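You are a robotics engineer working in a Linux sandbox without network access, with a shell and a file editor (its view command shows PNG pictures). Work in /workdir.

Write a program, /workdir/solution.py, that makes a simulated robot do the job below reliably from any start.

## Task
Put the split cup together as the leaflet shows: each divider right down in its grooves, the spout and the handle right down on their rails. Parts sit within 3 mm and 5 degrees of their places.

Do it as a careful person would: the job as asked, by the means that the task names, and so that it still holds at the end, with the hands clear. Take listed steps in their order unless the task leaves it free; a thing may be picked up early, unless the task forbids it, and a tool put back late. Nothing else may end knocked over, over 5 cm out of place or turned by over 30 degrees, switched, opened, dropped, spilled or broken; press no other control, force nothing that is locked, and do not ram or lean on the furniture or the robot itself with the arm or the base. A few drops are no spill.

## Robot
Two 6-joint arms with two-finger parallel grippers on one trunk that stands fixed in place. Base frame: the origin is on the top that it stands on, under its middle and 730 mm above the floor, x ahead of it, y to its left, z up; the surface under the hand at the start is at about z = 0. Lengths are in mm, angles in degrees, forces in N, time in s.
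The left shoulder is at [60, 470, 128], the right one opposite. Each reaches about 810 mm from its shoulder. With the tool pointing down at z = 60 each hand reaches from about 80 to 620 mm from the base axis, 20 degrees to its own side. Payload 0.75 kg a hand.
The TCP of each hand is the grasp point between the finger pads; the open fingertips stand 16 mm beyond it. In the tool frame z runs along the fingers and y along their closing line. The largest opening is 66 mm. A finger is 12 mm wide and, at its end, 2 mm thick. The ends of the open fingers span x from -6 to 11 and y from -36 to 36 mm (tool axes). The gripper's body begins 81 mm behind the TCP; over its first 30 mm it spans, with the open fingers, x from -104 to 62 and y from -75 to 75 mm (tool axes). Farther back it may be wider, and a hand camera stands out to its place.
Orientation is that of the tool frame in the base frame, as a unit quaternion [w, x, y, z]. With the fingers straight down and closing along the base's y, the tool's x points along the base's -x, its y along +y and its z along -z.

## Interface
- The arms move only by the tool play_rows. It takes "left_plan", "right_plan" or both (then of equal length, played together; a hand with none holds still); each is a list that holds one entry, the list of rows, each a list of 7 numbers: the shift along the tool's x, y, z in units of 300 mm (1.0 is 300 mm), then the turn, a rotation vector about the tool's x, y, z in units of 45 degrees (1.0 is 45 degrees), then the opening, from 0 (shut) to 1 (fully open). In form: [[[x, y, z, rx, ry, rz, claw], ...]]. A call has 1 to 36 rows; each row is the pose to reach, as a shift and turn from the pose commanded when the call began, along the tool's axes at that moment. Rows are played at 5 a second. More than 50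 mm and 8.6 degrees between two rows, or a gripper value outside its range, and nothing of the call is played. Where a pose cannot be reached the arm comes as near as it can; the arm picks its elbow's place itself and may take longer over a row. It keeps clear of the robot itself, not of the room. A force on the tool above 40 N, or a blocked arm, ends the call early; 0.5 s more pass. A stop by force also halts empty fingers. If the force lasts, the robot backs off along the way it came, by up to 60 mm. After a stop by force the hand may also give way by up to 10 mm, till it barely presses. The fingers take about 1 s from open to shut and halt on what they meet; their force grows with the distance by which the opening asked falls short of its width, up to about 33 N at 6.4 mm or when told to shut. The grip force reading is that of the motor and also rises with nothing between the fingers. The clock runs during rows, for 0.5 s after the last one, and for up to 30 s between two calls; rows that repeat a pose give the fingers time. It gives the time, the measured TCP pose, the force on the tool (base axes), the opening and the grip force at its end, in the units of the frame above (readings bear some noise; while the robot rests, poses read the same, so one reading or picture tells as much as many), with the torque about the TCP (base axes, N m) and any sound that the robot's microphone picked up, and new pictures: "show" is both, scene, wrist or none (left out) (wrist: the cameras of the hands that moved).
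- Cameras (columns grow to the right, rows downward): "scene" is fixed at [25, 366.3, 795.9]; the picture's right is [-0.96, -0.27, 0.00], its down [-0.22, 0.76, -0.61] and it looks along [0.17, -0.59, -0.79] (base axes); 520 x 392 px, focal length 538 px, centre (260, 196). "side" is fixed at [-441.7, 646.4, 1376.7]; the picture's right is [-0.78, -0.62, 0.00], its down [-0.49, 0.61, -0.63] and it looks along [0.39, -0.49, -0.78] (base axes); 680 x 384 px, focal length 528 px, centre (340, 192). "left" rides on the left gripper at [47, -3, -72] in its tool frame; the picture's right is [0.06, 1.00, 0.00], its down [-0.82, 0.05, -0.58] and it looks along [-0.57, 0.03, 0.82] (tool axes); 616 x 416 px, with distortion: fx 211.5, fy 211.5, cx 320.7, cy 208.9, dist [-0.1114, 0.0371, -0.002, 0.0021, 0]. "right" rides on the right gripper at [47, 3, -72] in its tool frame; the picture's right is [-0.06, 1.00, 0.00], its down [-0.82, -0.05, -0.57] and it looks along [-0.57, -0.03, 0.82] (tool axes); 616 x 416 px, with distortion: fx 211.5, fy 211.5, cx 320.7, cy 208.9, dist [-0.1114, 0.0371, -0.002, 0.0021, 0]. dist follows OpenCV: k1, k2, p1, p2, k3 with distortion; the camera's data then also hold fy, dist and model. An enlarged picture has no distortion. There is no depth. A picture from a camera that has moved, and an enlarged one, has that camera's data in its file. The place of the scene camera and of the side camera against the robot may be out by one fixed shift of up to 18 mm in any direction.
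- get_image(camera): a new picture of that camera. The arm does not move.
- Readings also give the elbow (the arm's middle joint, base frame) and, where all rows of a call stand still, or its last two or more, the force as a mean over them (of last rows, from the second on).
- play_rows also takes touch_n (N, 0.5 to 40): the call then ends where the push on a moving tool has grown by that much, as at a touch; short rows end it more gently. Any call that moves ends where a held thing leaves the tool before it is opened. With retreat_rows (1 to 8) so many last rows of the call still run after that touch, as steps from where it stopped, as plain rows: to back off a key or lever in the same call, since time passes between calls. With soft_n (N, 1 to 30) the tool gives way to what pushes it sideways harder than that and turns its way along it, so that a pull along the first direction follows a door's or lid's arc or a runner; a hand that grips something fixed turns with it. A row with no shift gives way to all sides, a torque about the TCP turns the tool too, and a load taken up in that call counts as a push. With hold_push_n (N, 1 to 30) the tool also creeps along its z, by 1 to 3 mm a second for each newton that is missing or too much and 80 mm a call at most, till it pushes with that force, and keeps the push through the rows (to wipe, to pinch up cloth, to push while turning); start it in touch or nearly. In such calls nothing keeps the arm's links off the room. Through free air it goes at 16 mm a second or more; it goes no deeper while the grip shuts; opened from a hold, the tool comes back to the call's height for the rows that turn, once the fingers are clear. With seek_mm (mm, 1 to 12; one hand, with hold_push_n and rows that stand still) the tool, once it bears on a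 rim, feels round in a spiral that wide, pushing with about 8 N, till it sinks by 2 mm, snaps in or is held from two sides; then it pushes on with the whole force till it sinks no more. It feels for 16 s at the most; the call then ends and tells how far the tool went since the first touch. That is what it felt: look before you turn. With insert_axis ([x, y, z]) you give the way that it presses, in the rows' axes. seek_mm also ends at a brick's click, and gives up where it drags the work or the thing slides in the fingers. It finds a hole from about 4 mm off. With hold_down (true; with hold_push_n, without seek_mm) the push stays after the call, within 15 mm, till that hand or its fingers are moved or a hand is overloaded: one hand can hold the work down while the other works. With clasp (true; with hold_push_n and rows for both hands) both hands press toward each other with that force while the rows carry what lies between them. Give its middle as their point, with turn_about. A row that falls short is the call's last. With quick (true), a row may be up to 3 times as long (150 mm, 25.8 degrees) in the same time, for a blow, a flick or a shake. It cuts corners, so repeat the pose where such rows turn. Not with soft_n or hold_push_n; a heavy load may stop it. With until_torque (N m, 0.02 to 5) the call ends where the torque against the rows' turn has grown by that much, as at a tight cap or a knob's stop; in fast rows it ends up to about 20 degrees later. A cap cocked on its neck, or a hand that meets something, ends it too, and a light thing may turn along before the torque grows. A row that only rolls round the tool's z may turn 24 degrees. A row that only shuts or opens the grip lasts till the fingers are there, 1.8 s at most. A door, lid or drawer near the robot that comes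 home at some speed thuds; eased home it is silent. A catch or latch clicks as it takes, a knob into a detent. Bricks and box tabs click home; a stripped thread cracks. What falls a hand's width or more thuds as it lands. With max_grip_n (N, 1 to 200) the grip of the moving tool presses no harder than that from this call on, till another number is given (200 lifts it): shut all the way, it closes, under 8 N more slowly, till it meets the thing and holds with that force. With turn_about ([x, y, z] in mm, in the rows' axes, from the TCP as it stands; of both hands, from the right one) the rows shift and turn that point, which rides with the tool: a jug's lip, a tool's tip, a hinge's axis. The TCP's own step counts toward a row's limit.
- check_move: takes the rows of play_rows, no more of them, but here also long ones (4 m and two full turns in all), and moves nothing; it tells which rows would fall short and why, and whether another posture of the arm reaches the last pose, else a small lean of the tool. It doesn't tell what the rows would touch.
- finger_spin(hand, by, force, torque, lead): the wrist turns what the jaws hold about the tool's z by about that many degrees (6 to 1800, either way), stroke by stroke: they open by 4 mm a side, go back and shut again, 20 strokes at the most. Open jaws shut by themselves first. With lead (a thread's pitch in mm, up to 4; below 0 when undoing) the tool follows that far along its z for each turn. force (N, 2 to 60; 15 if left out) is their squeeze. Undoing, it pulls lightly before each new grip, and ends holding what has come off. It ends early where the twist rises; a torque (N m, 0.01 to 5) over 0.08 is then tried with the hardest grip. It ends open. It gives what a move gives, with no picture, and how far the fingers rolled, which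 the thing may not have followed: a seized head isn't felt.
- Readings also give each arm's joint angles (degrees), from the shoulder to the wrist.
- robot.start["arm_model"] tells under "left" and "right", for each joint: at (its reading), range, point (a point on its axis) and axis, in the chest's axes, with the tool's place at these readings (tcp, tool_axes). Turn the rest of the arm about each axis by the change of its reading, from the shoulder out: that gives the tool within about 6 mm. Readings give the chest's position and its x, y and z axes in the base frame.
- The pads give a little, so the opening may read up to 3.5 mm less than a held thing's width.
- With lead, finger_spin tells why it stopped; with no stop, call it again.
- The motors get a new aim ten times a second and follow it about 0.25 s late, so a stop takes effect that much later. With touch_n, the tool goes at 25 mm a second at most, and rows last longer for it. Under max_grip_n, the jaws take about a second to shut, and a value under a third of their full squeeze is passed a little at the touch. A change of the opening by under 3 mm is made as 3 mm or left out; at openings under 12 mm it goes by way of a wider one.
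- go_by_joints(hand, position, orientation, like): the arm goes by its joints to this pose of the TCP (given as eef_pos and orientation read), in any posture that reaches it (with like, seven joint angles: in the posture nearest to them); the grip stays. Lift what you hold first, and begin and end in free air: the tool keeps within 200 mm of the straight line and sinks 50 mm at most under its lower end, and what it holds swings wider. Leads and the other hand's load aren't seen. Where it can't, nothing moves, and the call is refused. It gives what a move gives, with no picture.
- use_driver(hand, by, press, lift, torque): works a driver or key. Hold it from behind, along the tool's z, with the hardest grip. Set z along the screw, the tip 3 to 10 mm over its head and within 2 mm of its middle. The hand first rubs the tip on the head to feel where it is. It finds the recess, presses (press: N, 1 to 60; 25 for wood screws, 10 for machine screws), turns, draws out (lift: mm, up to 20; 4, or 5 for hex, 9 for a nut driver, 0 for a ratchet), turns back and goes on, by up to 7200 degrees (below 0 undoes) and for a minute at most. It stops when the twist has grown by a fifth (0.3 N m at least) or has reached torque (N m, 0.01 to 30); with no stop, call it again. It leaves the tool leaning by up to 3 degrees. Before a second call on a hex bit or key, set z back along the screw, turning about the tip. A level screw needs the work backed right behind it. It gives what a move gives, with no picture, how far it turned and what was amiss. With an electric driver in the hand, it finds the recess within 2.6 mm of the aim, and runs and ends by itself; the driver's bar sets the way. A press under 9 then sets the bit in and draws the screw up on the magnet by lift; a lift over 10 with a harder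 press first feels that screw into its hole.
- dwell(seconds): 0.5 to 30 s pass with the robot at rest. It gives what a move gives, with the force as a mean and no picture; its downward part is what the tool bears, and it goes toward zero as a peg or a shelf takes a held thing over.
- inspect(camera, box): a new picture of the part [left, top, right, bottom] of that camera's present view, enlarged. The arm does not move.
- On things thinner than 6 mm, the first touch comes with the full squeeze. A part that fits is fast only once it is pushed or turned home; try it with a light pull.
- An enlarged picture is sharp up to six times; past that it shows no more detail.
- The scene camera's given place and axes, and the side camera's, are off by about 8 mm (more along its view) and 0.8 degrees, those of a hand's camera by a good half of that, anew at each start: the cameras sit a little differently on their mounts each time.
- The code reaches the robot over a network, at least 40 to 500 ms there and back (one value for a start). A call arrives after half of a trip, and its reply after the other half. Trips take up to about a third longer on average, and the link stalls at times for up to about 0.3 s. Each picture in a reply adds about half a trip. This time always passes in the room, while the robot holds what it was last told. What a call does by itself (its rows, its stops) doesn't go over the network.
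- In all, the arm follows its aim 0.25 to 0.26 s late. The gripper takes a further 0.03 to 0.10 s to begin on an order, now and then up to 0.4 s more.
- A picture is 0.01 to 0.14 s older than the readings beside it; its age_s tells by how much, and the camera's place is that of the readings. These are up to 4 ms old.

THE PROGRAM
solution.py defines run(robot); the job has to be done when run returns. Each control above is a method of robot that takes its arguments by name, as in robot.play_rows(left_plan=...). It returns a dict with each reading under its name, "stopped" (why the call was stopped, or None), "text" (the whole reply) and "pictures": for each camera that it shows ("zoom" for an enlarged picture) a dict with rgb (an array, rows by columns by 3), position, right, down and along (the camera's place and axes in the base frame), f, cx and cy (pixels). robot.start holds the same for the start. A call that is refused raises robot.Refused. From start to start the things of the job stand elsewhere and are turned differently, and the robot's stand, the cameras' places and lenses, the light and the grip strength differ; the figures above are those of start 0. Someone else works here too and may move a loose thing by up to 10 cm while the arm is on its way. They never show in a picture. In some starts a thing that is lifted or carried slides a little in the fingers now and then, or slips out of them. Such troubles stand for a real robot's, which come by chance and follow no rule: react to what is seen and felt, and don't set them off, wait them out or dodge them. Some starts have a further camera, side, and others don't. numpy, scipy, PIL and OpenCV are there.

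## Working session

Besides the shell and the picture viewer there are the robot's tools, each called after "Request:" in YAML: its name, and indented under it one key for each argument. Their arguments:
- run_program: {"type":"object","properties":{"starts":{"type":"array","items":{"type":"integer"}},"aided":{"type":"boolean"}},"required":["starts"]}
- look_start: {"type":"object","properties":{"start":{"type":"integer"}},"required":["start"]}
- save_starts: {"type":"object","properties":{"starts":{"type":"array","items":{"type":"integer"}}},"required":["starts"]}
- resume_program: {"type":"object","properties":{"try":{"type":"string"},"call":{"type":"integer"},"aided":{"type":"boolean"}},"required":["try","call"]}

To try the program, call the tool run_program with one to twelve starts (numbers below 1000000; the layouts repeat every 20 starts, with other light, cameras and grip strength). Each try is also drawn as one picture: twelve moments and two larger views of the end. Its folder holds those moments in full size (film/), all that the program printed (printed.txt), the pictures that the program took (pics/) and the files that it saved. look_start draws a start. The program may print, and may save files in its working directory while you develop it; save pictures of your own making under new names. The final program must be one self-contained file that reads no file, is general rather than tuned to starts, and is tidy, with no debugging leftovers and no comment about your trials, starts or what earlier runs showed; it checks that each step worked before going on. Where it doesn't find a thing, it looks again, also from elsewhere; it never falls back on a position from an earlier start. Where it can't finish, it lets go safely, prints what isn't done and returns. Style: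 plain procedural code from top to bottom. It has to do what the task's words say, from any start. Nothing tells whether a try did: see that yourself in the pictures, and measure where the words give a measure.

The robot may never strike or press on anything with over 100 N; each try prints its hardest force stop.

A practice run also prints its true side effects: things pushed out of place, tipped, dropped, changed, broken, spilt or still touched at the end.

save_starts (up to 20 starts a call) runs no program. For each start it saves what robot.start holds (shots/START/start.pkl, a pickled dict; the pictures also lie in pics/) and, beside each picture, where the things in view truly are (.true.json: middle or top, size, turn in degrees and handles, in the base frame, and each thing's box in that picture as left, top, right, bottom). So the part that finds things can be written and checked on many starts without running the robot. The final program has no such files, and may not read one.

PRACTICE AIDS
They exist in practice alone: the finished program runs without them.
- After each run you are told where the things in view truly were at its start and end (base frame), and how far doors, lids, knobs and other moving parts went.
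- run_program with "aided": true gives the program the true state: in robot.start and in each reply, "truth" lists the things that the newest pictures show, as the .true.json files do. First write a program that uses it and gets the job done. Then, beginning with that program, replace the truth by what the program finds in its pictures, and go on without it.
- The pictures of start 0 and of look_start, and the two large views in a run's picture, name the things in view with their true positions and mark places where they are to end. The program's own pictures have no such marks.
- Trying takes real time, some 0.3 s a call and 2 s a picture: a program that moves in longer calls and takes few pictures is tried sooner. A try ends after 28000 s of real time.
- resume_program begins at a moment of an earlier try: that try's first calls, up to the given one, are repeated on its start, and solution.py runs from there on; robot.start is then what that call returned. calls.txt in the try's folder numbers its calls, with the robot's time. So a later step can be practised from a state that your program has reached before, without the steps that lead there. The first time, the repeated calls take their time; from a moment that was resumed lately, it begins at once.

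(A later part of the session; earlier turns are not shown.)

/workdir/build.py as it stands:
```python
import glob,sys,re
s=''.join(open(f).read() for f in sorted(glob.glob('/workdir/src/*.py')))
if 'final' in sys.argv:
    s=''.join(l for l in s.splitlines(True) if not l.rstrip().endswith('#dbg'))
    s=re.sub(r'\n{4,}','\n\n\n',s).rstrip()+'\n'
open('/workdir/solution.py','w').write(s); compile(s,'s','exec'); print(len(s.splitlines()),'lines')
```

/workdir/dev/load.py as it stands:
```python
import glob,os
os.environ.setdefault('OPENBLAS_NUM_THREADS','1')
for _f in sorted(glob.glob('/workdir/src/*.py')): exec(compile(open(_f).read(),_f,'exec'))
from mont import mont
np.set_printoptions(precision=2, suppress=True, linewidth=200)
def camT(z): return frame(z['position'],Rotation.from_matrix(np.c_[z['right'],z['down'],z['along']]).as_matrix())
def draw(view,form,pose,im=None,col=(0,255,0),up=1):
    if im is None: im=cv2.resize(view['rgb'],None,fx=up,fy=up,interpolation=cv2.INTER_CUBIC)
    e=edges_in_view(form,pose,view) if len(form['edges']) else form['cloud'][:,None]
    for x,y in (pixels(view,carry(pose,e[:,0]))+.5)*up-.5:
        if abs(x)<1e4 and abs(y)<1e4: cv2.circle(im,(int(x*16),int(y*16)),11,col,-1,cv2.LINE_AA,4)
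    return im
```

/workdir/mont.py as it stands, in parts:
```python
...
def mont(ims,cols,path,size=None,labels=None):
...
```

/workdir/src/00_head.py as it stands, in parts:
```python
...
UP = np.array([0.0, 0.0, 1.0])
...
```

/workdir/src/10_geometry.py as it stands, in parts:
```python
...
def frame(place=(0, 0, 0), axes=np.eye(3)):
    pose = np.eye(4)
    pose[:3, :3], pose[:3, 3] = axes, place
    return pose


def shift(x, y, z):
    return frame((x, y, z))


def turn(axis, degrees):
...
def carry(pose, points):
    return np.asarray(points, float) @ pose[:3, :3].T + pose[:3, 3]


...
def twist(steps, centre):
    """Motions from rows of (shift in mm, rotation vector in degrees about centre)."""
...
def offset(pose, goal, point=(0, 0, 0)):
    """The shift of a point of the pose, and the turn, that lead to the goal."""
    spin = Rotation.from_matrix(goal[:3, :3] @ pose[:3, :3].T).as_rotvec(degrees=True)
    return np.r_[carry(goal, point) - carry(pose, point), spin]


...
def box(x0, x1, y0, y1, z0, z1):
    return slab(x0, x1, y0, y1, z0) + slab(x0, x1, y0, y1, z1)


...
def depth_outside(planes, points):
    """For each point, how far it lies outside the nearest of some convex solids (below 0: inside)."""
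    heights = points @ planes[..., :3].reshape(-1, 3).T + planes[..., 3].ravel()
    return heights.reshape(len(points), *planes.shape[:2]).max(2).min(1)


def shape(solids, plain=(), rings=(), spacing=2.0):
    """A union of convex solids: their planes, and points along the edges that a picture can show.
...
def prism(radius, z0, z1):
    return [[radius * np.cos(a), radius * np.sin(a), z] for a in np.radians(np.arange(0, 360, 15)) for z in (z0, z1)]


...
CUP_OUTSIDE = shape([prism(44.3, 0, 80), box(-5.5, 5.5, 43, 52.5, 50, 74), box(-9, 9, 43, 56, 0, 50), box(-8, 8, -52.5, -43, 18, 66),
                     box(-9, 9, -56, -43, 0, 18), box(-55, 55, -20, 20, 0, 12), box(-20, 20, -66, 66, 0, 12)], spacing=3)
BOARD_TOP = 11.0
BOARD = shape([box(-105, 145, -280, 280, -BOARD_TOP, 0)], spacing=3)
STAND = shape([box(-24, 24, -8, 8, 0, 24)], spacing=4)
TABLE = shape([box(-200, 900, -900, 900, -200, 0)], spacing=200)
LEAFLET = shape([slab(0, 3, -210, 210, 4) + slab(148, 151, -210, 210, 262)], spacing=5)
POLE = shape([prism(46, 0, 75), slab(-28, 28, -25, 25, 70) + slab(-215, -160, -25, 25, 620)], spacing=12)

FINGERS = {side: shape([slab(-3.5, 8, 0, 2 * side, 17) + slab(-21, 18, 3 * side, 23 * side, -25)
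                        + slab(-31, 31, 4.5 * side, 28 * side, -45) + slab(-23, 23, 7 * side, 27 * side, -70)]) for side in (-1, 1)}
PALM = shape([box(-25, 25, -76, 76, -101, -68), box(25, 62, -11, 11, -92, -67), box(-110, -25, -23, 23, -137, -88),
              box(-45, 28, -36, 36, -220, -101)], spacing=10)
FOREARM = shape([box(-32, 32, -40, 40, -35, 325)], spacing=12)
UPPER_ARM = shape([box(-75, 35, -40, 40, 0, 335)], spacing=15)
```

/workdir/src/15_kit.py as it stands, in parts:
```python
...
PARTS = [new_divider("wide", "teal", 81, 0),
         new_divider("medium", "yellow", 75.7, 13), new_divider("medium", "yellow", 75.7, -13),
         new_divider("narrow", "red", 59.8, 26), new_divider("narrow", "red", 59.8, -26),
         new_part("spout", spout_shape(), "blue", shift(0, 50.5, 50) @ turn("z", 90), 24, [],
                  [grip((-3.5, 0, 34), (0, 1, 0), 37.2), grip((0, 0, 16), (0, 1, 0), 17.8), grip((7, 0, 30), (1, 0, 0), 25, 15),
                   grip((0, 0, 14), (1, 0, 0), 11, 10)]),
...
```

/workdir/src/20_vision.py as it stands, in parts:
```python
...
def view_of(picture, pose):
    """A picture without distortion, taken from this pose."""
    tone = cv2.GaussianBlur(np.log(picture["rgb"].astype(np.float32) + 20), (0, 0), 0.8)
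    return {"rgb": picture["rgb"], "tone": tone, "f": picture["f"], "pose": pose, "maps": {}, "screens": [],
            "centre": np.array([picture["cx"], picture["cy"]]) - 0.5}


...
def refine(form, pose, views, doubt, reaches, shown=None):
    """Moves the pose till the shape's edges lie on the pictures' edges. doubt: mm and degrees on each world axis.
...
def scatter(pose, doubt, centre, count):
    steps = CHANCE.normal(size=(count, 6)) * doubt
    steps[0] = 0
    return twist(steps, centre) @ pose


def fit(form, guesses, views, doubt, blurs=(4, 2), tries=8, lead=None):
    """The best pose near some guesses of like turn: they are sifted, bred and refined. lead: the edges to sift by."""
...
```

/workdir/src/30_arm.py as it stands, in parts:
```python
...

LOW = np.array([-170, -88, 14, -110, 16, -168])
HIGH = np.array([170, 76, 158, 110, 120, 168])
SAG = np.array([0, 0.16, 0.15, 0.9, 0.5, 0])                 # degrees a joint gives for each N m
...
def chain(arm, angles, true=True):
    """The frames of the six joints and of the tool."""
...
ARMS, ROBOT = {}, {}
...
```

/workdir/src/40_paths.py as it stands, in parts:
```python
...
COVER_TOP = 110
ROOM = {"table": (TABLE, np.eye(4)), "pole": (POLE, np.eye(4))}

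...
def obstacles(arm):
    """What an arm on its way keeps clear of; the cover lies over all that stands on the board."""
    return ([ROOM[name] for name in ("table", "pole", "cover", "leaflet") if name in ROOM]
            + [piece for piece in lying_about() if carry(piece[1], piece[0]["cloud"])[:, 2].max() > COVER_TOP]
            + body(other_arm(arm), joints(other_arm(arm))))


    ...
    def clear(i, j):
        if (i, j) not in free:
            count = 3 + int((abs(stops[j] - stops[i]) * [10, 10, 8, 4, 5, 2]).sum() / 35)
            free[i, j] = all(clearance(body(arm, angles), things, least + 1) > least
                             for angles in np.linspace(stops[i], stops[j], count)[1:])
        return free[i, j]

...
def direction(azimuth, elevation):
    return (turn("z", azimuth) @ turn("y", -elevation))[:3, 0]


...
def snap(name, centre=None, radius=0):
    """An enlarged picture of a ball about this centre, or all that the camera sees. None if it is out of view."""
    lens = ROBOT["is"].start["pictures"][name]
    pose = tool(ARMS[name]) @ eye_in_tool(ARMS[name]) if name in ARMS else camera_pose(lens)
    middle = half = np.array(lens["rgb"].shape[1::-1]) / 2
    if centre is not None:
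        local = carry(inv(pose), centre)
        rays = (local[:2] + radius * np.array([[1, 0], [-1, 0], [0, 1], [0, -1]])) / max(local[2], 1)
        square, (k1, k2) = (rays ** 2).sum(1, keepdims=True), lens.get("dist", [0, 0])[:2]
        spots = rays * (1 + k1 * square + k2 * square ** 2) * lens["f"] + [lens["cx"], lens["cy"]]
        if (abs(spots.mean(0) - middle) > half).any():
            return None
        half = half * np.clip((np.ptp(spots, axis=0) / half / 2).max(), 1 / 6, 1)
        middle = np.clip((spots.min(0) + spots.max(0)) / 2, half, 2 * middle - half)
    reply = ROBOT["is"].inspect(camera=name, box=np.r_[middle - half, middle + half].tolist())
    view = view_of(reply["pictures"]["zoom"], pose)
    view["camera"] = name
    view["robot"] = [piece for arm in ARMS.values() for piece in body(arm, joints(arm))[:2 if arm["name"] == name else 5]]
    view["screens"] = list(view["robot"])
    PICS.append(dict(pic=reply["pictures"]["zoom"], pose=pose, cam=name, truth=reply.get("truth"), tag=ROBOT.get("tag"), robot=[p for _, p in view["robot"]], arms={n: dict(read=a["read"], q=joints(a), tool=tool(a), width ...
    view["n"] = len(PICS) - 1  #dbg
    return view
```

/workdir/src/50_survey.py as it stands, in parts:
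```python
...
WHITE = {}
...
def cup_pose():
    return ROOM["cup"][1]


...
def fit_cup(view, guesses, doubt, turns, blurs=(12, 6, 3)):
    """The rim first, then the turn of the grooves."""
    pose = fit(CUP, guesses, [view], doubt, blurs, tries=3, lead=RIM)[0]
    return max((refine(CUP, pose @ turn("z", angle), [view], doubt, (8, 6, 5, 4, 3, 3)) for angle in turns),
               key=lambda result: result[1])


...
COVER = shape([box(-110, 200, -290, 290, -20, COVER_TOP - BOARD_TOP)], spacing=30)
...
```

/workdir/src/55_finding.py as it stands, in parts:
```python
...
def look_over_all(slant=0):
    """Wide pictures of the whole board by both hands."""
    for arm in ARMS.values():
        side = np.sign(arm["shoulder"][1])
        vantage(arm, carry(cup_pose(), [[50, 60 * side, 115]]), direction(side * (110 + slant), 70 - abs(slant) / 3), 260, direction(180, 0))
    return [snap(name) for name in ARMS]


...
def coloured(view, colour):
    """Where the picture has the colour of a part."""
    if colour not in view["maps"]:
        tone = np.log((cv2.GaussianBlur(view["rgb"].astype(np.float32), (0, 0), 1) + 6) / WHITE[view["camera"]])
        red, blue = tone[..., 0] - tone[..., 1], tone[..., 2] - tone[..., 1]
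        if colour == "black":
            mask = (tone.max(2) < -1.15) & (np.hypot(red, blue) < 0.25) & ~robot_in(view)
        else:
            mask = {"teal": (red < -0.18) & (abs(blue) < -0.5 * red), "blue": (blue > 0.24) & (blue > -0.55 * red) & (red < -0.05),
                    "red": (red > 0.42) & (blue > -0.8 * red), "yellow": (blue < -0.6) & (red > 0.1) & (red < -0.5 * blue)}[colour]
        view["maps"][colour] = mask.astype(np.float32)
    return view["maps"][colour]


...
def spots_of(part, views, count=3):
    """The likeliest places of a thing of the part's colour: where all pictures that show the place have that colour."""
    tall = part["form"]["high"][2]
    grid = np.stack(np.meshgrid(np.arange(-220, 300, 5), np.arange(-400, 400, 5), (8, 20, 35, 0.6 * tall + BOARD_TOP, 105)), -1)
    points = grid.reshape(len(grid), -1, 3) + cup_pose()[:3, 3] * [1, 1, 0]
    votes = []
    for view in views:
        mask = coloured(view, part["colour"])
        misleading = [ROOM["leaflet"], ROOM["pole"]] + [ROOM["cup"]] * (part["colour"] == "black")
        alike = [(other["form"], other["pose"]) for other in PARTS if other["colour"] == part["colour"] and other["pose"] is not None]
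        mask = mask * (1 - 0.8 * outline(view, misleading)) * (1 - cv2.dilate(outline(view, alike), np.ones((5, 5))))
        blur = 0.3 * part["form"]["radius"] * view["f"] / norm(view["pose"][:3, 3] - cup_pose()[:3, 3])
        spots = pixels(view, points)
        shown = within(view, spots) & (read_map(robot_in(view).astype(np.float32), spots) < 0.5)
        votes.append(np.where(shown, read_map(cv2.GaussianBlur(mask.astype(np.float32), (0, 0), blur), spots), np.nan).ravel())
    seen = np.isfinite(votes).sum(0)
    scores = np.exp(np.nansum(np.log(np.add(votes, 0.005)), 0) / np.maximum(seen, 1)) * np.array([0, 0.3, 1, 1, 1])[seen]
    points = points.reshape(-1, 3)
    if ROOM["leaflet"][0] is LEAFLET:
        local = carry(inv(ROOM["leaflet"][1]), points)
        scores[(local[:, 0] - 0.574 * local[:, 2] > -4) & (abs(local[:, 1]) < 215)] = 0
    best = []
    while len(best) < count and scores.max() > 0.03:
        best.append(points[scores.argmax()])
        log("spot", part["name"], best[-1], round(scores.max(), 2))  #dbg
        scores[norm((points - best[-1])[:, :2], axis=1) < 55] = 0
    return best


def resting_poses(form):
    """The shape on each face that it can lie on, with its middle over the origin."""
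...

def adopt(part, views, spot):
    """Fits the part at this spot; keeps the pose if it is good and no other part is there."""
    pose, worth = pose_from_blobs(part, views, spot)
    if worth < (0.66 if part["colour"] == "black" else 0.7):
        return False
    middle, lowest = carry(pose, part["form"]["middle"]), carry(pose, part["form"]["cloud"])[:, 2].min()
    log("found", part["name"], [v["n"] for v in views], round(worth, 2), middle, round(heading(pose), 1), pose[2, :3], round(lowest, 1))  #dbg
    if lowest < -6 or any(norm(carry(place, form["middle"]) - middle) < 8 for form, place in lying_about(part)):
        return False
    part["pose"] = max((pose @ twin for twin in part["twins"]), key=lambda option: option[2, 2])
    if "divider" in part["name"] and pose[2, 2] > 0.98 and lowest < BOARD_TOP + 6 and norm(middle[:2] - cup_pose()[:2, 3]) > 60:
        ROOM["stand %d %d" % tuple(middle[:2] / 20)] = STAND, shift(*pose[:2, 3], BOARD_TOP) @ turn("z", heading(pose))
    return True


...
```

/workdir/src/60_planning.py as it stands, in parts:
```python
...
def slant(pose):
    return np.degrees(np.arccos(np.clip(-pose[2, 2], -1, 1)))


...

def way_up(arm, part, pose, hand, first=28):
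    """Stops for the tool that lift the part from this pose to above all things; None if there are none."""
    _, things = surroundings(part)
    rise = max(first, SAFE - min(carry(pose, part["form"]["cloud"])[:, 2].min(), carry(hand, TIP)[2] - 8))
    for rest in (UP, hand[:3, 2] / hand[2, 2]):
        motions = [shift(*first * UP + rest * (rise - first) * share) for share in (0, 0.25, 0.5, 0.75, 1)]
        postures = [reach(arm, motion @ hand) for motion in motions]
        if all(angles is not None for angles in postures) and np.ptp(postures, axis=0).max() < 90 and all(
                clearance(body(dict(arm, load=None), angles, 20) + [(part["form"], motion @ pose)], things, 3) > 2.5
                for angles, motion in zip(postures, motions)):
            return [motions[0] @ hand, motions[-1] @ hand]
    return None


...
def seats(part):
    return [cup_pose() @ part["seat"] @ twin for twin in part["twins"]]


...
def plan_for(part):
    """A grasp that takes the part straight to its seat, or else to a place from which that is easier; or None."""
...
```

```bash
cd /workdir && cat > dev/replay.py <<'EOF'
exec(open('dev/load.py').read())
import sys
log=print
def load_run(path):
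    global MOVES,PICS,FITS
    d=pickle.load(open(path+'/log.pkl','rb'))
    MOVES,PICS,FITS=d[0],d[1],d[5]
    ARMS.update(d[2]); ROOM.clear()
    forms={'table':TABLE,'pole':POLE,'cup':CUP_OUTSIDE,'board':BOARD,'cover':COVER,'leaflet':LEAFLET}
    for k,(f,p) in d[3].items(): ROOM[k]=(forms.get(k,STAND if k.startswith('stand') else f),p)
    for p,q in zip(PARTS,d[4]): p['pose'],p['seated']=q['pose'],q['seated']
    WHITE.update(d[6])
    for a in ARMS.values():
        if a['load']: a['load']=[p for p in PARTS if p['name']==a['load']['name'] and not p['seated']][0]
def view_n(n):
    p=PICS[n]
    v=view_of(p['pic'],p['pose']); v['camera']=p['cam']; v['n']=n
    F=[FINGERS[-1],FINGERS[1],PALM,FOREARM,UPPER_ARM]
    v['robot']=list(zip([f for m in ARMS for f in F[:2 if m==p['cam'] else 5]],p['robot'])); v['screens']=list(v['robot'])
    return v
EOF
cat > dev/t1.py <<'EOF'
exec(open('dev/replay.py').read())
load_run('runs/010_start14')
ims=[view_n(n)['rgb'] for n in (16,17,18,19,20,21,28,29)]
print([i.shape for i in ims])
from PIL import Image
W=np.vstack([np.hstack(ims[i:i+2]) for i in range(0,8,2)])
Image.fromarray(W).save('v/a.png')
for n in (16,17): print(PICS[n]['pose'][:3,3], PICS[n]['pose'][:3,2])
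for t in PICS[17]['truth'] or []: print(t)
EOF
python dev/t1.py; cat mont.py
```

```text
[(417, 616, 3), (417, 616, 3), (417, 616, 3), (417, 616, 3), (417, 616, 3), (417, 616, 3), (417, 616, 3), (417, 616, 3)]
[283.65 115.48 356.54] [ 0.38 -0.36 -0.85]
[ 283.31 -175.2   369.49] [ 0.39  0.19 -0.9 ]
{'name': 'narrow divider', 'centre': [170.0, -185.0, 58.0], 'size': [60.0, 3.0, 93.0], 'yaw': -90.0, 'tilt': 0, 'foot_top_z': [11.0, 104.0]}
{'name': 'medium divider', 'centre': [316.0, 160.0, 58.0], 'size': [76.0, 3.0, 93.0], 'yaw': -90.0, 'tilt': 1, 'foot_top_z': [11.0, 104.0]}
{'name': 'wide divider', 'centre': [170.0, 85.0, 58.0], 'size': [81.0, 3.0, 93.0], 'yaw': -90.0, 'tilt': 0, 'foot_top_z': [11.0, 104.0]}
{'name': 'medium divider', 'centre': [246.0, -260.0, 58.0], 'size': [76.0, 3.0, 93.0], 'yaw': -90.0, 'tilt': 1, 'foot_top_z': [11.0, 104.0]}
{'name': 'narrow divider', 'centre': [245.0, 160.0, 58.0], 'size': [60.0, 3.0, 93.0], 'yaw': -90.0, 'tilt': 0, 'foot_top_z': [11.0, 104.0]}
{'name': 'cup handle', 'centre': [351.0, -77.0, 37.0], 'size': [45.0, 23.0, 52.0], 'yaw': -118.0, 'tilt': 0, 'foot_top_z': [11.0, 63.0]}
{'name': 'pouring spout', 'centre': [354.0, 25.0, 31.0], 'size': [25.0, 37.0, 40.0], 'yaw': -15.0, 'tilt': 0, 'foot_top_z': [11.0, 51.0]}
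{'name': 'split cup', 'centre': [220.0, -50.0, 51.0], 'size': [112.0, 88.0, 80.0], 'yaw': -90.0, 'tilt': 0, 'foot_top_z': [11.0, 91.0]}
{'name': 'split cup leaflet', 'centre': [518.0, -24.0, 133.0], 'size': [420.0, 193.0, 265.0], 'yaw': -89.0, 'tilt': 0, 'foot_top_z': [0.0, 265.0]}
{'name': 'cup parts board', 'centre': [240.0, -50.0, 18.0], 'size': [560.0, 250.0, 35.0], 'yaw': -90.0, 'tilt': 0, 'foot_top_z': [0.0, 35.0]}
import cv2,numpy as np,pickle
def mont(ims,cols,path,size=None,labels=None):
    w,h=size or (max(i.shape[1] for i in ims),max(i.shape[0] for i in ims))
    out=[]
    for k,i in enumerate(ims):
        s=min(w/i.shape[1],h/i.shape[0])
        if abs(s-1)>0.02: i=cv2.resize(i,None,fx=s,fy=s,interpolation=cv2.INTER_AREA if s<1 else cv2.INTER_CUBIC)
        c=np.zeros((h,w,3),np.uint8); c[:min(h,i.shape[0]),:min(w,i.shape[1])]=i[:h,:w]
        if labels: cv2.putText(c,str(labels[k]),(4,14),0,0.5,(0,255,0),1)
        out.append(c)
    while len(out)%cols: out.append(out[0]*0)
    cv2.imwrite(path,np.vstack([np.hstack(out[i:i+cols]) for i in range(0,len(out),cols)])[:,:,::-1])
```

View /workdir/v/a.png

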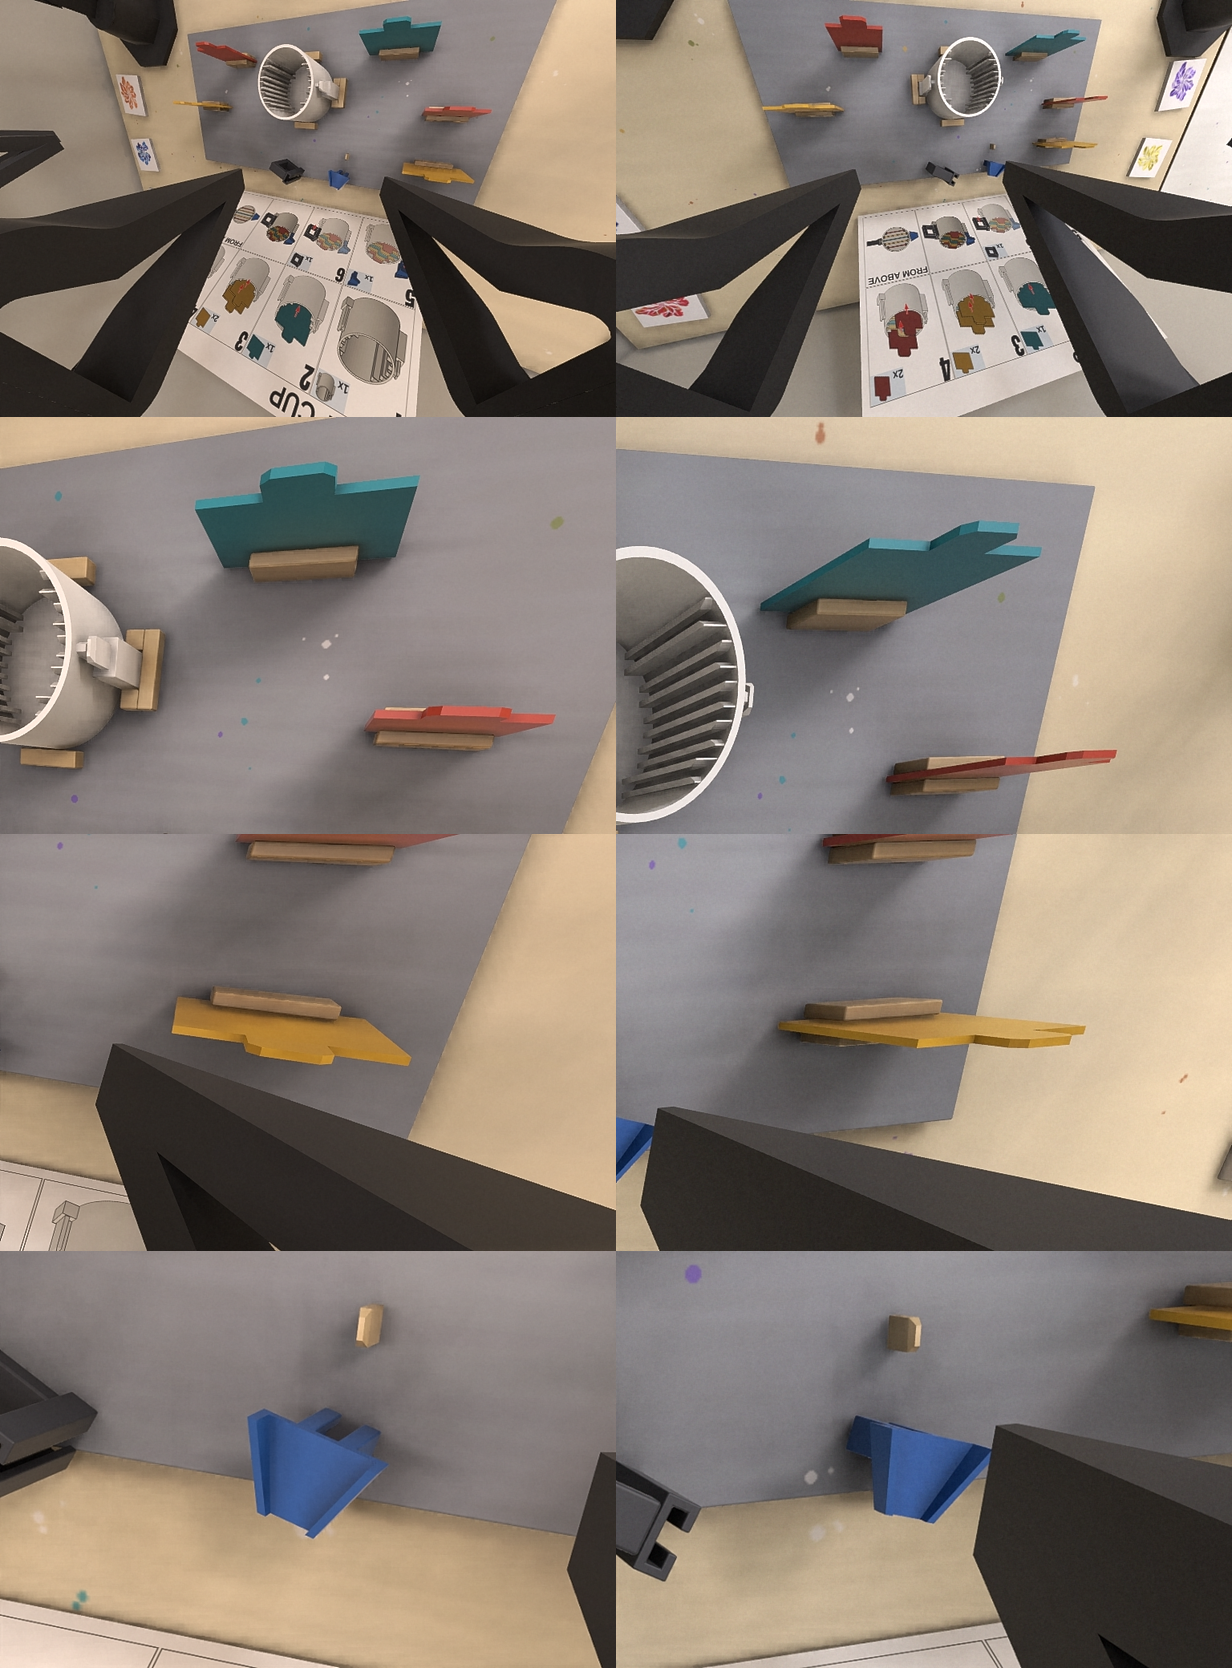

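```bash
cd /workdir && cat > dev/t1.py <<'EOF'
exec(open('dev/replay.py').read())
load_run('runs/010_start14')
ims=[]
sp=PARTS[5]
W=shift(231.31,-52.18,0)@turn('z',-0.0)@shift(-220,50,0)
tp=W@shift(354,25,11)@turn('z',-15)@shift(-7,0,0)
for n in (28,29):
    v=view_n(n)
    im=draw(v,sp['form'],sp['pose'],up=2); im=draw(v,sp['form'],tp,im,(255,0,0),2)
    ims.append(im[250:650,350:850])
    p,s=refine(sp['form'],tp,[v],[8]*6,(8,6,5,4,3,3)); print(n,s,offset(tp,p))
    p,s=fit(sp['form'],scatter(tp,[3,3,3,2,2,2],tp[:3,3],1000),[v],[8]*6,blurs=(8,4,2)); print(n,s,offset(tp,p))
V=[view_n(28),view_n(29)]
p,s=fit(sp['form'],scatter(tp,[3,3,3,2,2,2],tp[:3,3],1000),V,[8]*6,blurs=(8,4,2)); print(s,offset(tp,p))
wp=PARTS[0]; tp=W@shift(170,85,11)@turn('z',-90)
for n in (18,19):
    v=view_n(n)
    im=draw(v,wp['form'],wp['pose'],up=2); im=draw(v,wp['form'],tp,im,(255,0,0),2)
    ims.append(im[50:450,280:880])
    p,s=fit(wp['form'],scatter(tp,[3,3,3,2,2,2],tp[:3,3],1000),[v],[8]*6,blurs=(8,4,2)); print(n,s,offset(tp,p))
mont(ims,2,'v/a.png')
for n in (16,17):
    v=view_n(n); c=cup_pose()
    p,s=fit_cup(v,scatter(c,[3,3,3,1,1,1],carry(c,80*UP),1000),[8,8,8,2,2,2],(0,),blurs=(4,2)); print(n,s,offset(c,p,80*UP))
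EOF
python dev/t1.py
```

```text
28 0.3918918918918919 [-1.16  4.13  6.89  3.38 -1.58  0.87]
28 0.918918918918919 [ 0.76  1.53 -2.96  0.29 -0.07 -0.54]
29 0.6956521739130435 [-0.52 -2.49  0.24 -5.88  0.59 -1.59]
29 0.9150326797385621 [-0.88 -3.76 -0.35  0.02 -1.3  -1.6 ]
0.7109375 [ 0.58  1.86 -1.36 -0.01 -0.59 -0.63]
18 0.9664429530201343 [ 0.39  1.6  -0.62  0.18  0.4  -0.55]
19 0.937888198757764 [-0.33  0.93 -1.2  -0.01  0.19 -0.52]
16 0.8459244532803181 [-0.26  0.87 -0.77 -0.48 -0.41  0.09]
17 0.839541547277937 [-1.37  0.28 -1.57  0.63  0.31 -0.56]
```

View /workdir/v/a.png

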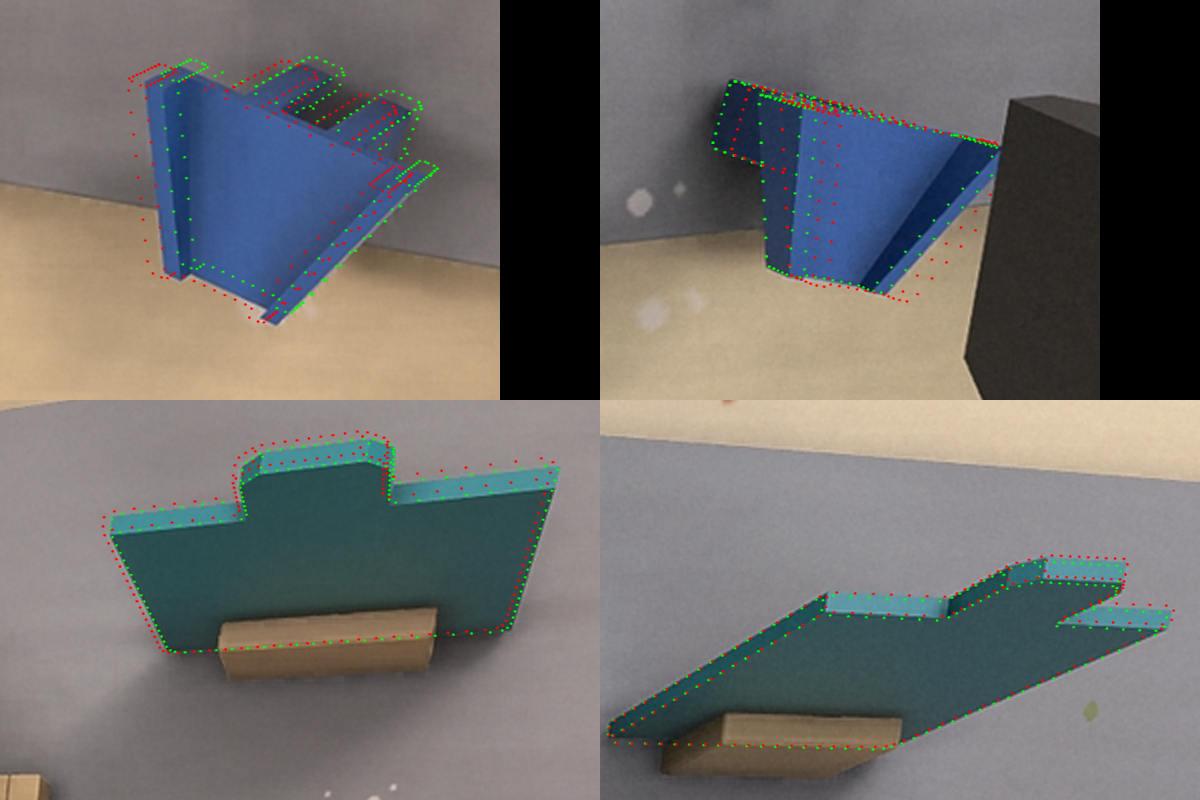

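```bash
cd /workdir && cat > dev/t1.py <<'EOF'
exec(open('dev/replay.py').read())
load_run('runs/010_start14')
for m in MOVES[-22:]:
    a=ARMS[m[0]]; fr=chain(a,m[3]+a['errors'][:6])
    print(m[0][0],round(m[1]),'read',m[3].round(),'aim',m[8].round(),'elbow',fr[2][:3,3].round(),'tcp',fr[6][:3,3].round(),m[6])
d=pickle.load(open('shots/0/start.pkl','rb'))
print(d['arm_model']['right']['range'])
EOF
python dev/t1.py; grep -n -i "stop\|block" runs/010_start14/calls.txt | cut -c1-200 | head; ls runs/010_start14/film
```

```text
l 164 read [-37.   6.  92. -22.  83.  -4.] aim [-37.   6.  92. -23.  83.  -4.] elbow [ 91. 450. 434.] tcp [287. 203. 205.] [ 1.  -0.3  3.1]
l 167 read [-79.   3.  96.  24.  80. -43.] aim [-79.   3.  96.  25.  81. -43.] elbow [ 67. 453. 435.] tcp [203. 161. 205.] [ 2.1 -4.2  1.6]
l 173 read [-18. -14.  90.  -1. 108. -21.] aim [-18. -14.  90.  -1. 108. -21.] elbow [ -5. 495. 427.] tcp [270. 399. 300.] [-0.1 -1.5 -2.9]
r 176 read [-23. -21. 120.  17. 105. -25.] aim [-23. -20. 120.  17. 105. -25.] elbow [ -43. -427.  415.] tcp [ 188. -464.  189.] [ 4.7 -0.6  2.5]
r 180 read [-91. -24. 128.   3. 111. -32.] aim [-169.  -27.  137.  -11.  118.  -36.] elbow [  61. -346.  408.] tcp [  68. -534.  167.] [ 1.2 -1.2  3. ]
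r 182 read [-89. -24. 128.   3. 111. -30.] aim [131. -44. 130. -21. 113.  83.] elbow [  55. -344.  407.] tcp [  71. -532.  167.] [-1.1 -3.8  1.4]
r 183 read [-86. -25. 128.   3. 111. -29.] aim [134. -35. 129. -21. 112.  59.] elbow [  49. -340.  405.] tcp [  72. -530.  167.] [-1.2 -4.1  1.9]
r 185 read [-84. -26. 128.   3. 111. -27.] aim [141. -52. 131. -21. 117. 119.] elbow [  45. -339.  404.] tcp [  74. -530.  168.] [-1.8 -3.9  1.8]
r 191 read [-20. -26. 123.  30. 105.  39.] aim [-21. -26. 123.  30. 105.  39.] elbow [ -69. -423.  404.] tcp [ 188. -414.  205.] [-1.3 -0.1 -3.3]
r 195 read [ 45. -40. 124.  -2.  97.  74.] aim [ 83. -49. 123. -21.  93.  94.] elbow [ -86. -609.  362.] tcp [ 136. -397.  195.] [-0.3  2.  -0.8]
r 196 read [ 45. -40. 123.  -5.  97.  74.] aim [ 87. -41. 120. -23.  96.  69.] elbow [ -85. -610.  362.] tcp [ 146. -402.  200.] [0.4 3.1 1.5]
r 198 read [ 46. -40. 123.  -8.  97.  71.] aim [ 95. -34. 118. -26. 100.  49.] elbow [ -81. -610.  364.] tcp [ 152. -407.  202.] [ 2.9 -0.5  0.4]
r 199 read [ 48. -38. 123. -10.  97.  66.] aim [105. -28. 119. -30. 103.  30.] elbow [ -72. -611.  368.] tcp [ 156. -407.  202.] [-0.1  3.3 -0.4]
r 205 read [-45.  -8. 118.  12. 104. -19.] aim [-45.  -8. 117.  13. 104. -18.] elbow [  29. -442.  432.] tcp [ 188. -543.  162.] [-1.6  3.9 -2.4]
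r 208 read [-92. -28. 129.  13. 111. -54.] aim [-118.  -40.  135.   13.  115.  -74.] elbow [  64. -328.  399.] tcp [  98. -530.  171.] [ 1.7 -3.4  2.1]
r 208 read [-92. -28. 129.  13. 111. -55.] aim [-125.  -31.  136.   11.  113.  -53.] elbow [  64. -327.  399.] tcp [  98. -530.  171.] [ 2.1 -4.4  1.5]
r 210 read [-92. -28. 129.  13. 111. -55.] aim [-119.  -49.  135.   13.  118. -102.] elbow [  64. -327.  399.] tcp [  98. -530.  171.] [ 1.  -3.7  0.9]
r 210 read [-92. -28. 129.  13. 111. -55.] aim [-135.  -25.  137.    9.  112.  -34.] elbow [  64. -327.  399.] tcp [  98. -529.  171.] [ 2.4 -3.2  1.2]
l 216 read [-74.  12.  71.  12.  79. -75.] aim [-74.  11.  71.  12.  79. -75.] elbow [ 81. 410. 429.] tcp [220.  65. 285.] [-1.5  7.6 -4.2]
r 224 read [ 68.  -6.  89. -11.  77.  67.] aim [ 68.  -7.  90. -11.  77.  67.] elbow [  43. -502.  433.] tcp [ 221. -168.  290.] [ 0.  -3.9 -2.3]
l 236 read [-18. -14.  90.  -1. 108. -21.] aim [-18. -14.  90.  -1. 108. -21.] elbow [ -5. 495. 427.] tcp [269. 399. 299.] [ 1.2 -1.2  2. ]
r 239 read [ 20. -13.  88.  -1. 107.  20.] aim [ 19. -12.  89.  -1. 107.  19.] elbow [  -7. -492.  427.] tcp [ 271. -397.  302.] [ 2.   0.9 -0.7]
[[-175.0, 175.0], [-104.0, 70.0], [0.0, 0.0], [2.0, 178.0], [-175.0, 175.0], [-105.0, 126.0], [-175.0, 175.0]]
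00_0s.png
01_13s.png
02_38s.png
03_49s.png
04_71s.png
05_88s.png
06_109s.png
07_126s.png
08_161s.png
09_183s.png
10_224s.png
11_239s.png
```

View /workdir/start0/pics/000_side.png

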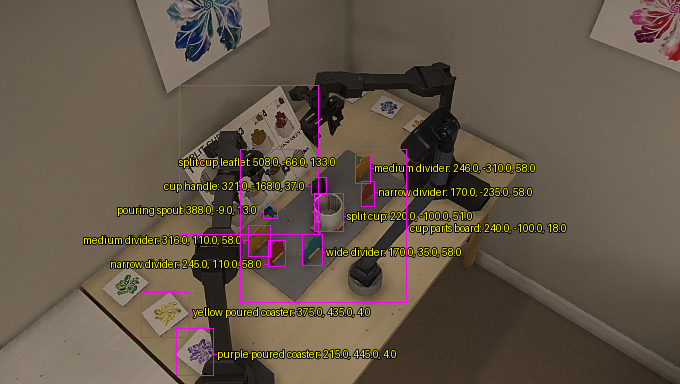

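```bash
cd /workdir && cat > dev/t1.py <<'EOF'
exec(open('dev/replay.py').read())
load_run('runs/010_start14')
ims=[]
for n in (16,17,20,21):
    v=view_n(n); im=v['rgb']//2
    for c,col in (('teal',(0,255,255)),('yellow',(255,255,0)),('red',(255,0,0)),('blue',(0,0,255)),('black',(255,0,255))):
        im[coloured(v,c)>0]=col
    ims.append(im)
mont(ims,2,'v/a.png')
v=view_n(20)
tone=np.log((cv2.GaussianBlur(v['rgb'].astype(np.float32),(0,0),1)+6)/WHITE[v['camera']])
for nm,(x,y) in dict(yel=(300,200),yeltop=(280,222),wood=(270,165),table=(560,150),woodlit=(270,160)).items():
    t=tone[y,x]; print(nm,t[1].round(2),(t[0]-t[1]).round(2),(t[2]-t[1]).round(2))
EOF
python dev/t1.py
```

```text
yel -0.47 0.22 -0.77
yeltop -0.46 0.23 -0.91
wood -0.56 0.16 -0.25
table -0.15 0.05 -0.14
woodlit -0.84 0.12 -0.18
```

View /workdir/v/a.png

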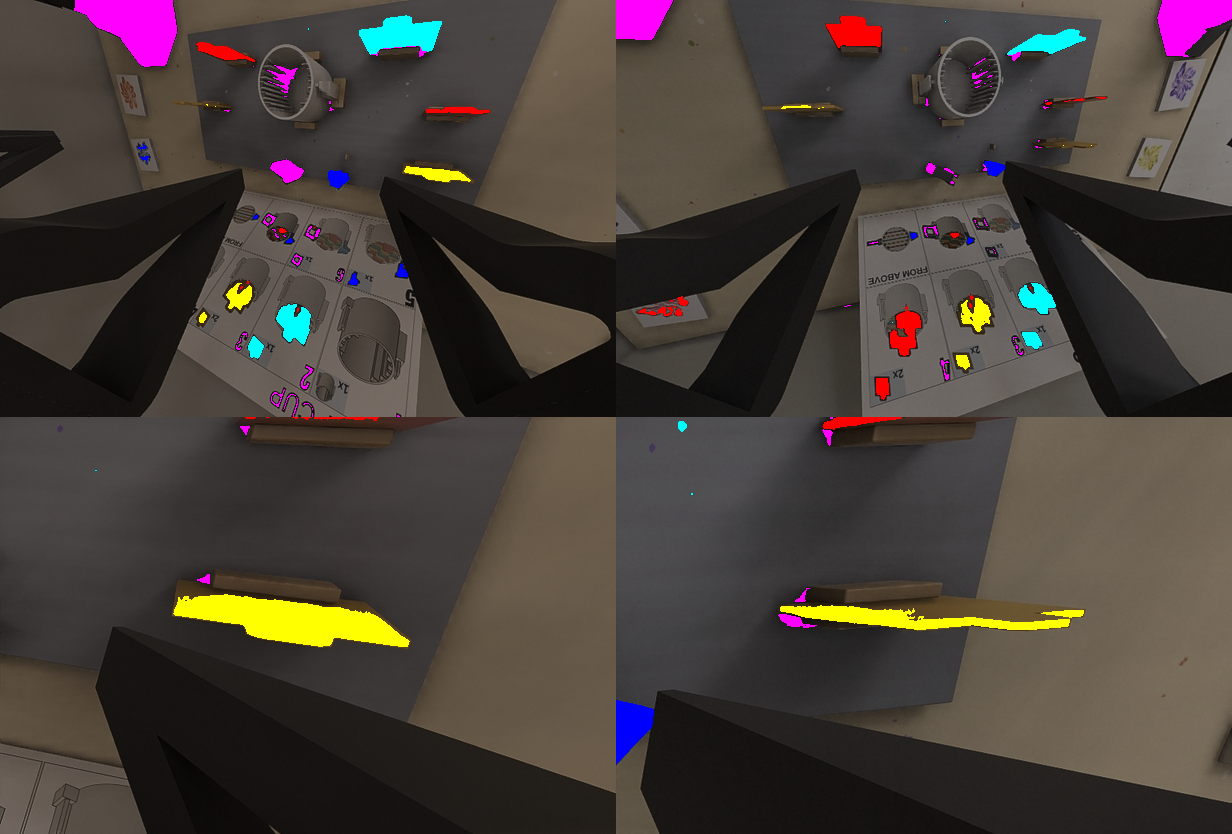

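```bash
cd /workdir && python - <<'EOF'
import re
def sub(f,a,b):
    s=open(f).read(); assert a in s,(f,a); open(f,'w').write(s.replace(a,b,1))
sub('src/10_geometry.py','''FINGERS = {''','''WALLS = shape([box(-400, 900, 640 * side, 900 * side, 0, 900) for side in (-1, 1)], spacing=400)
PEDESTAL = shape([prism(90, -128, 0), box(-200, 0, -70, 70, -128, -50)], spacing=50)

FINGERS = {''')
sub('src/30_arm.py','LOW = np.array([-170, -88, 14, -110, 16, -168])\nHIGH = np.array([170, 76, 158, 110, 120, 168])','LOW = np.array([-125, -32, 14, -110, 16, -168])\nHIGH = np.array([125, 76, 135, 110, 120, 168])')
sub('src/40_paths.py','"pole": (POLE, np.eye(4))}','"pole": (POLE, np.eye(4)), "walls": (WALLS, np.eye(4))}')
sub('src/40_paths.py','("table", "pole", "cover", "leaflet")','("table", "pole", "walls", "cover", "leaflet")')
sub('src/40_paths.py','''    view["screens"] = list(view["robot"])
''','''    view["robot"] += [(PEDESTAL, frame(arm["shoulder"])) for arm in ARMS.values()]
    view["screens"] = list(view["robot"])
''')
sub('src/55_finding.py','(blue < -0.6) & (red > 0.1)','(blue < -0.48) & (red > 0.08)')
sub('src/55_finding.py','direction(side * (110 + slant), 70 - abs(slant) / 3)','direction(side * (110 + slant) + 35, 70 - abs(slant) / 3)')
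sub('src/55_finding.py','''        mask = coloured(view, part["colour"])
        misleading''','''        mask = cv2.dilate(coloured(view, part["colour"]), np.ones((3, 3)))
        misleading''')
sub('src/55_finding.py','''def adopt(part, views, spot):''','''def rested(form, pose):
    """The pose set level on the board or the table, if it is nearly so; one that bridges the two is only kept out of them."""
    middle = carry(pose, form["middle"])
    lying = max(resting_poses(form), key=lambda option: option[2, :3] @ pose[2, :3])
    lean = Rotation.align_vectors([UP], [pose[:3, :3] @ lying[2, :3]])[0]
    if lean.magnitude() < np.radians(3):
        pose = twist(np.r_[0, 0, 0, lean.as_rotvec(degrees=True)], middle) @ pose
    points = carry(pose, form["cloud"])
    over_board = depth_outside(BOARD["planes"], carry(inv(ROOM["board"][1]), points * [1, 1, 0] + BOARD_TOP / 2 * UP)) < -1.5
    height = (points[:, 2] - BOARD_TOP * over_board).min()
    return shift(0, 0, -height) @ pose if height < 6 else pose


def adopt(part, views, spot):''')
sub('src/55_finding.py','''    if lowest < -6 or any(''','''    if lowest < -8 or any(''')
sub('src/55_finding.py','''    part["pose"] = max((pose @ twin for twin''','''    pose = rested(part["form"], pose)
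    part["pose"] = max((pose @ twin for twin''')
sub('src/60_planning.py','first=28','first=31')
sub('dev/replay.py',"forms={","forms={'walls':WALLS,")
sub('dev/replay.py',"for f in F[:2 if m==p['cam'] else 5]]","for f in F[:2 if m==p['cam'] else 5]]+[PEDESTAL]*2")
EOF
cat > dev/t1.py <<'EOF'
exec(open('dev/replay.py').read())
load_run('runs/010_start14')
for p in PARTS:
    q=rested(p['form'],p['pose']); print(p['name'],offset(p['pose'],q)); p['pose']=q
for p in PARTS:
    t0=time.time(); pl=plan_for(p)
    if pl: print(p['name'],pl['arm']['name'],round(pl['cost']),pl['grasp']['width'],slant(p['pose']@pl['grasp']['hand']),slant(pl['leave']['pose']@pl['grasp']['hand']),pl['leave'].get('short'),pl['take']['opening'],pl['leave']['opening'],round(time.time()-t0,1))
    else: print(p['name'],None)
    p['pose']=seats(p)[0]
EOF
python dev/t1.py && python build.py
```

```text
wide divider [ 0.25 -0.11  2.36 -0.14 -0.31 -0.  ]
medium divider [ 1.17  0.21 -1.94  0.26 -1.44  0.  ]
medium divider [ 0.52 -0.43 -0.66 -0.53 -0.65 -0.  ]
narrow divider [ 0.25  0.19  0.07  0.24 -0.31 -0.  ]
narrow divider [-0.43  0.06 -2.33  0.08  0.53 -0.  ]
spout [ 0.03 -0.12  9.15 -0.34 -0.09  0.  ]
handle [-0.07  0.05  1.75  0.12  0.16 -0.  ]
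wide divider right 53 3 10.000000000000197 10.000000000000012 2 21 21 1.0
medium divider left 101 3 10.000000000000197 10.000000000000012 6 21 9 1.5
medium divider right 82 3 1.2074182697257333e-06 0.0 6 21 9 1.3
narrow divider right 82 3 0.0 0.0 6 21 9 1.4
narrow divider left 96 3 9.999999999999867 10.000000000000012 6 21 9 1.6
spout left 49 37.2 0.0 0.0 2 55.2 55.2 1.7
handle right 51 15.8 0.0 0.0 2 33.8 33.8 3.1
1568 lines
```

Request:
run_program:
  starts: [14]
  aided: true

```text
start 14: the program ran to its end; ended at 776 s after 357 calls; force stops 0; side effects: none; picture: runs/011_start14/film.png
truly, at the start (base frame, mm): narrow divider middle [170.0, -185.0, 58.0], turned -90.0 degrees; medium divider middle [316.0, 160.0, 58.0], turned -90.0 degrees; wide divider middle [170.0, 85.0, 58.0], turned -90.0 degrees; medium divider middle [246.0, -260.0, 58.0], turned -90.0 degrees; narrow divider middle [245.0, 160.0, 58.0], turned -90.0 degrees; cup handle middle [351.0, -77.0, 37.0], turned -118.0 degrees; pouring spout middle [354.0, 25.0, 31.0], turned -15.0 degrees; split cup middle [220.0, -50.0, 51.0], turned -90.0 degrees; cup parts board middle [240.0, -50.0, 18.0], turned -90.0 degrees; split cup leaflet middle [518.0, -24.0, 133.0], turned -89.0 degrees
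truly, at the end (base frame, mm): narrow divider middle [247.0, -51.0, 62.0], turned -90.0 degrees; medium divider middle [208.0, -51.0, 62.0], turned -90.0 degrees; wide divider middle [221.0, -50.0, 62.0], turned -90.0 degrees; medium divider middle [234.0, -51.0, 62.0], turned -90.0 degrees; narrow divider middle [195.0, -51.0, 62.0], turned -90.0 degrees; cup handle middle [351.0, -77.0, 37.0], turned -118.0 degrees; pouring spout middle [221.0, 6.0, 81.0], turned 90.0 degrees; purple poured coaster middle [215.0, 495.0, 4.0], turned -86.0 degrees; yellow poured coaster middle [375.0, 485.0, 4.0], turned -97.0 degrees; orange poured coaster middle [225.0, -590.0, 4.0], turned -93.0 degrees; blue poured coaster middle [385.0, -600.0, 4.0], turned -84.0 degrees; green poured coaster middle [535.0, 500.0, 4.0], turned -88.0 degrees; split cup middle [221.0, -51.0, 51.0], turned -90.0 degrees
Not done, as the handle couldn't be fitted. Still out: handle.
```

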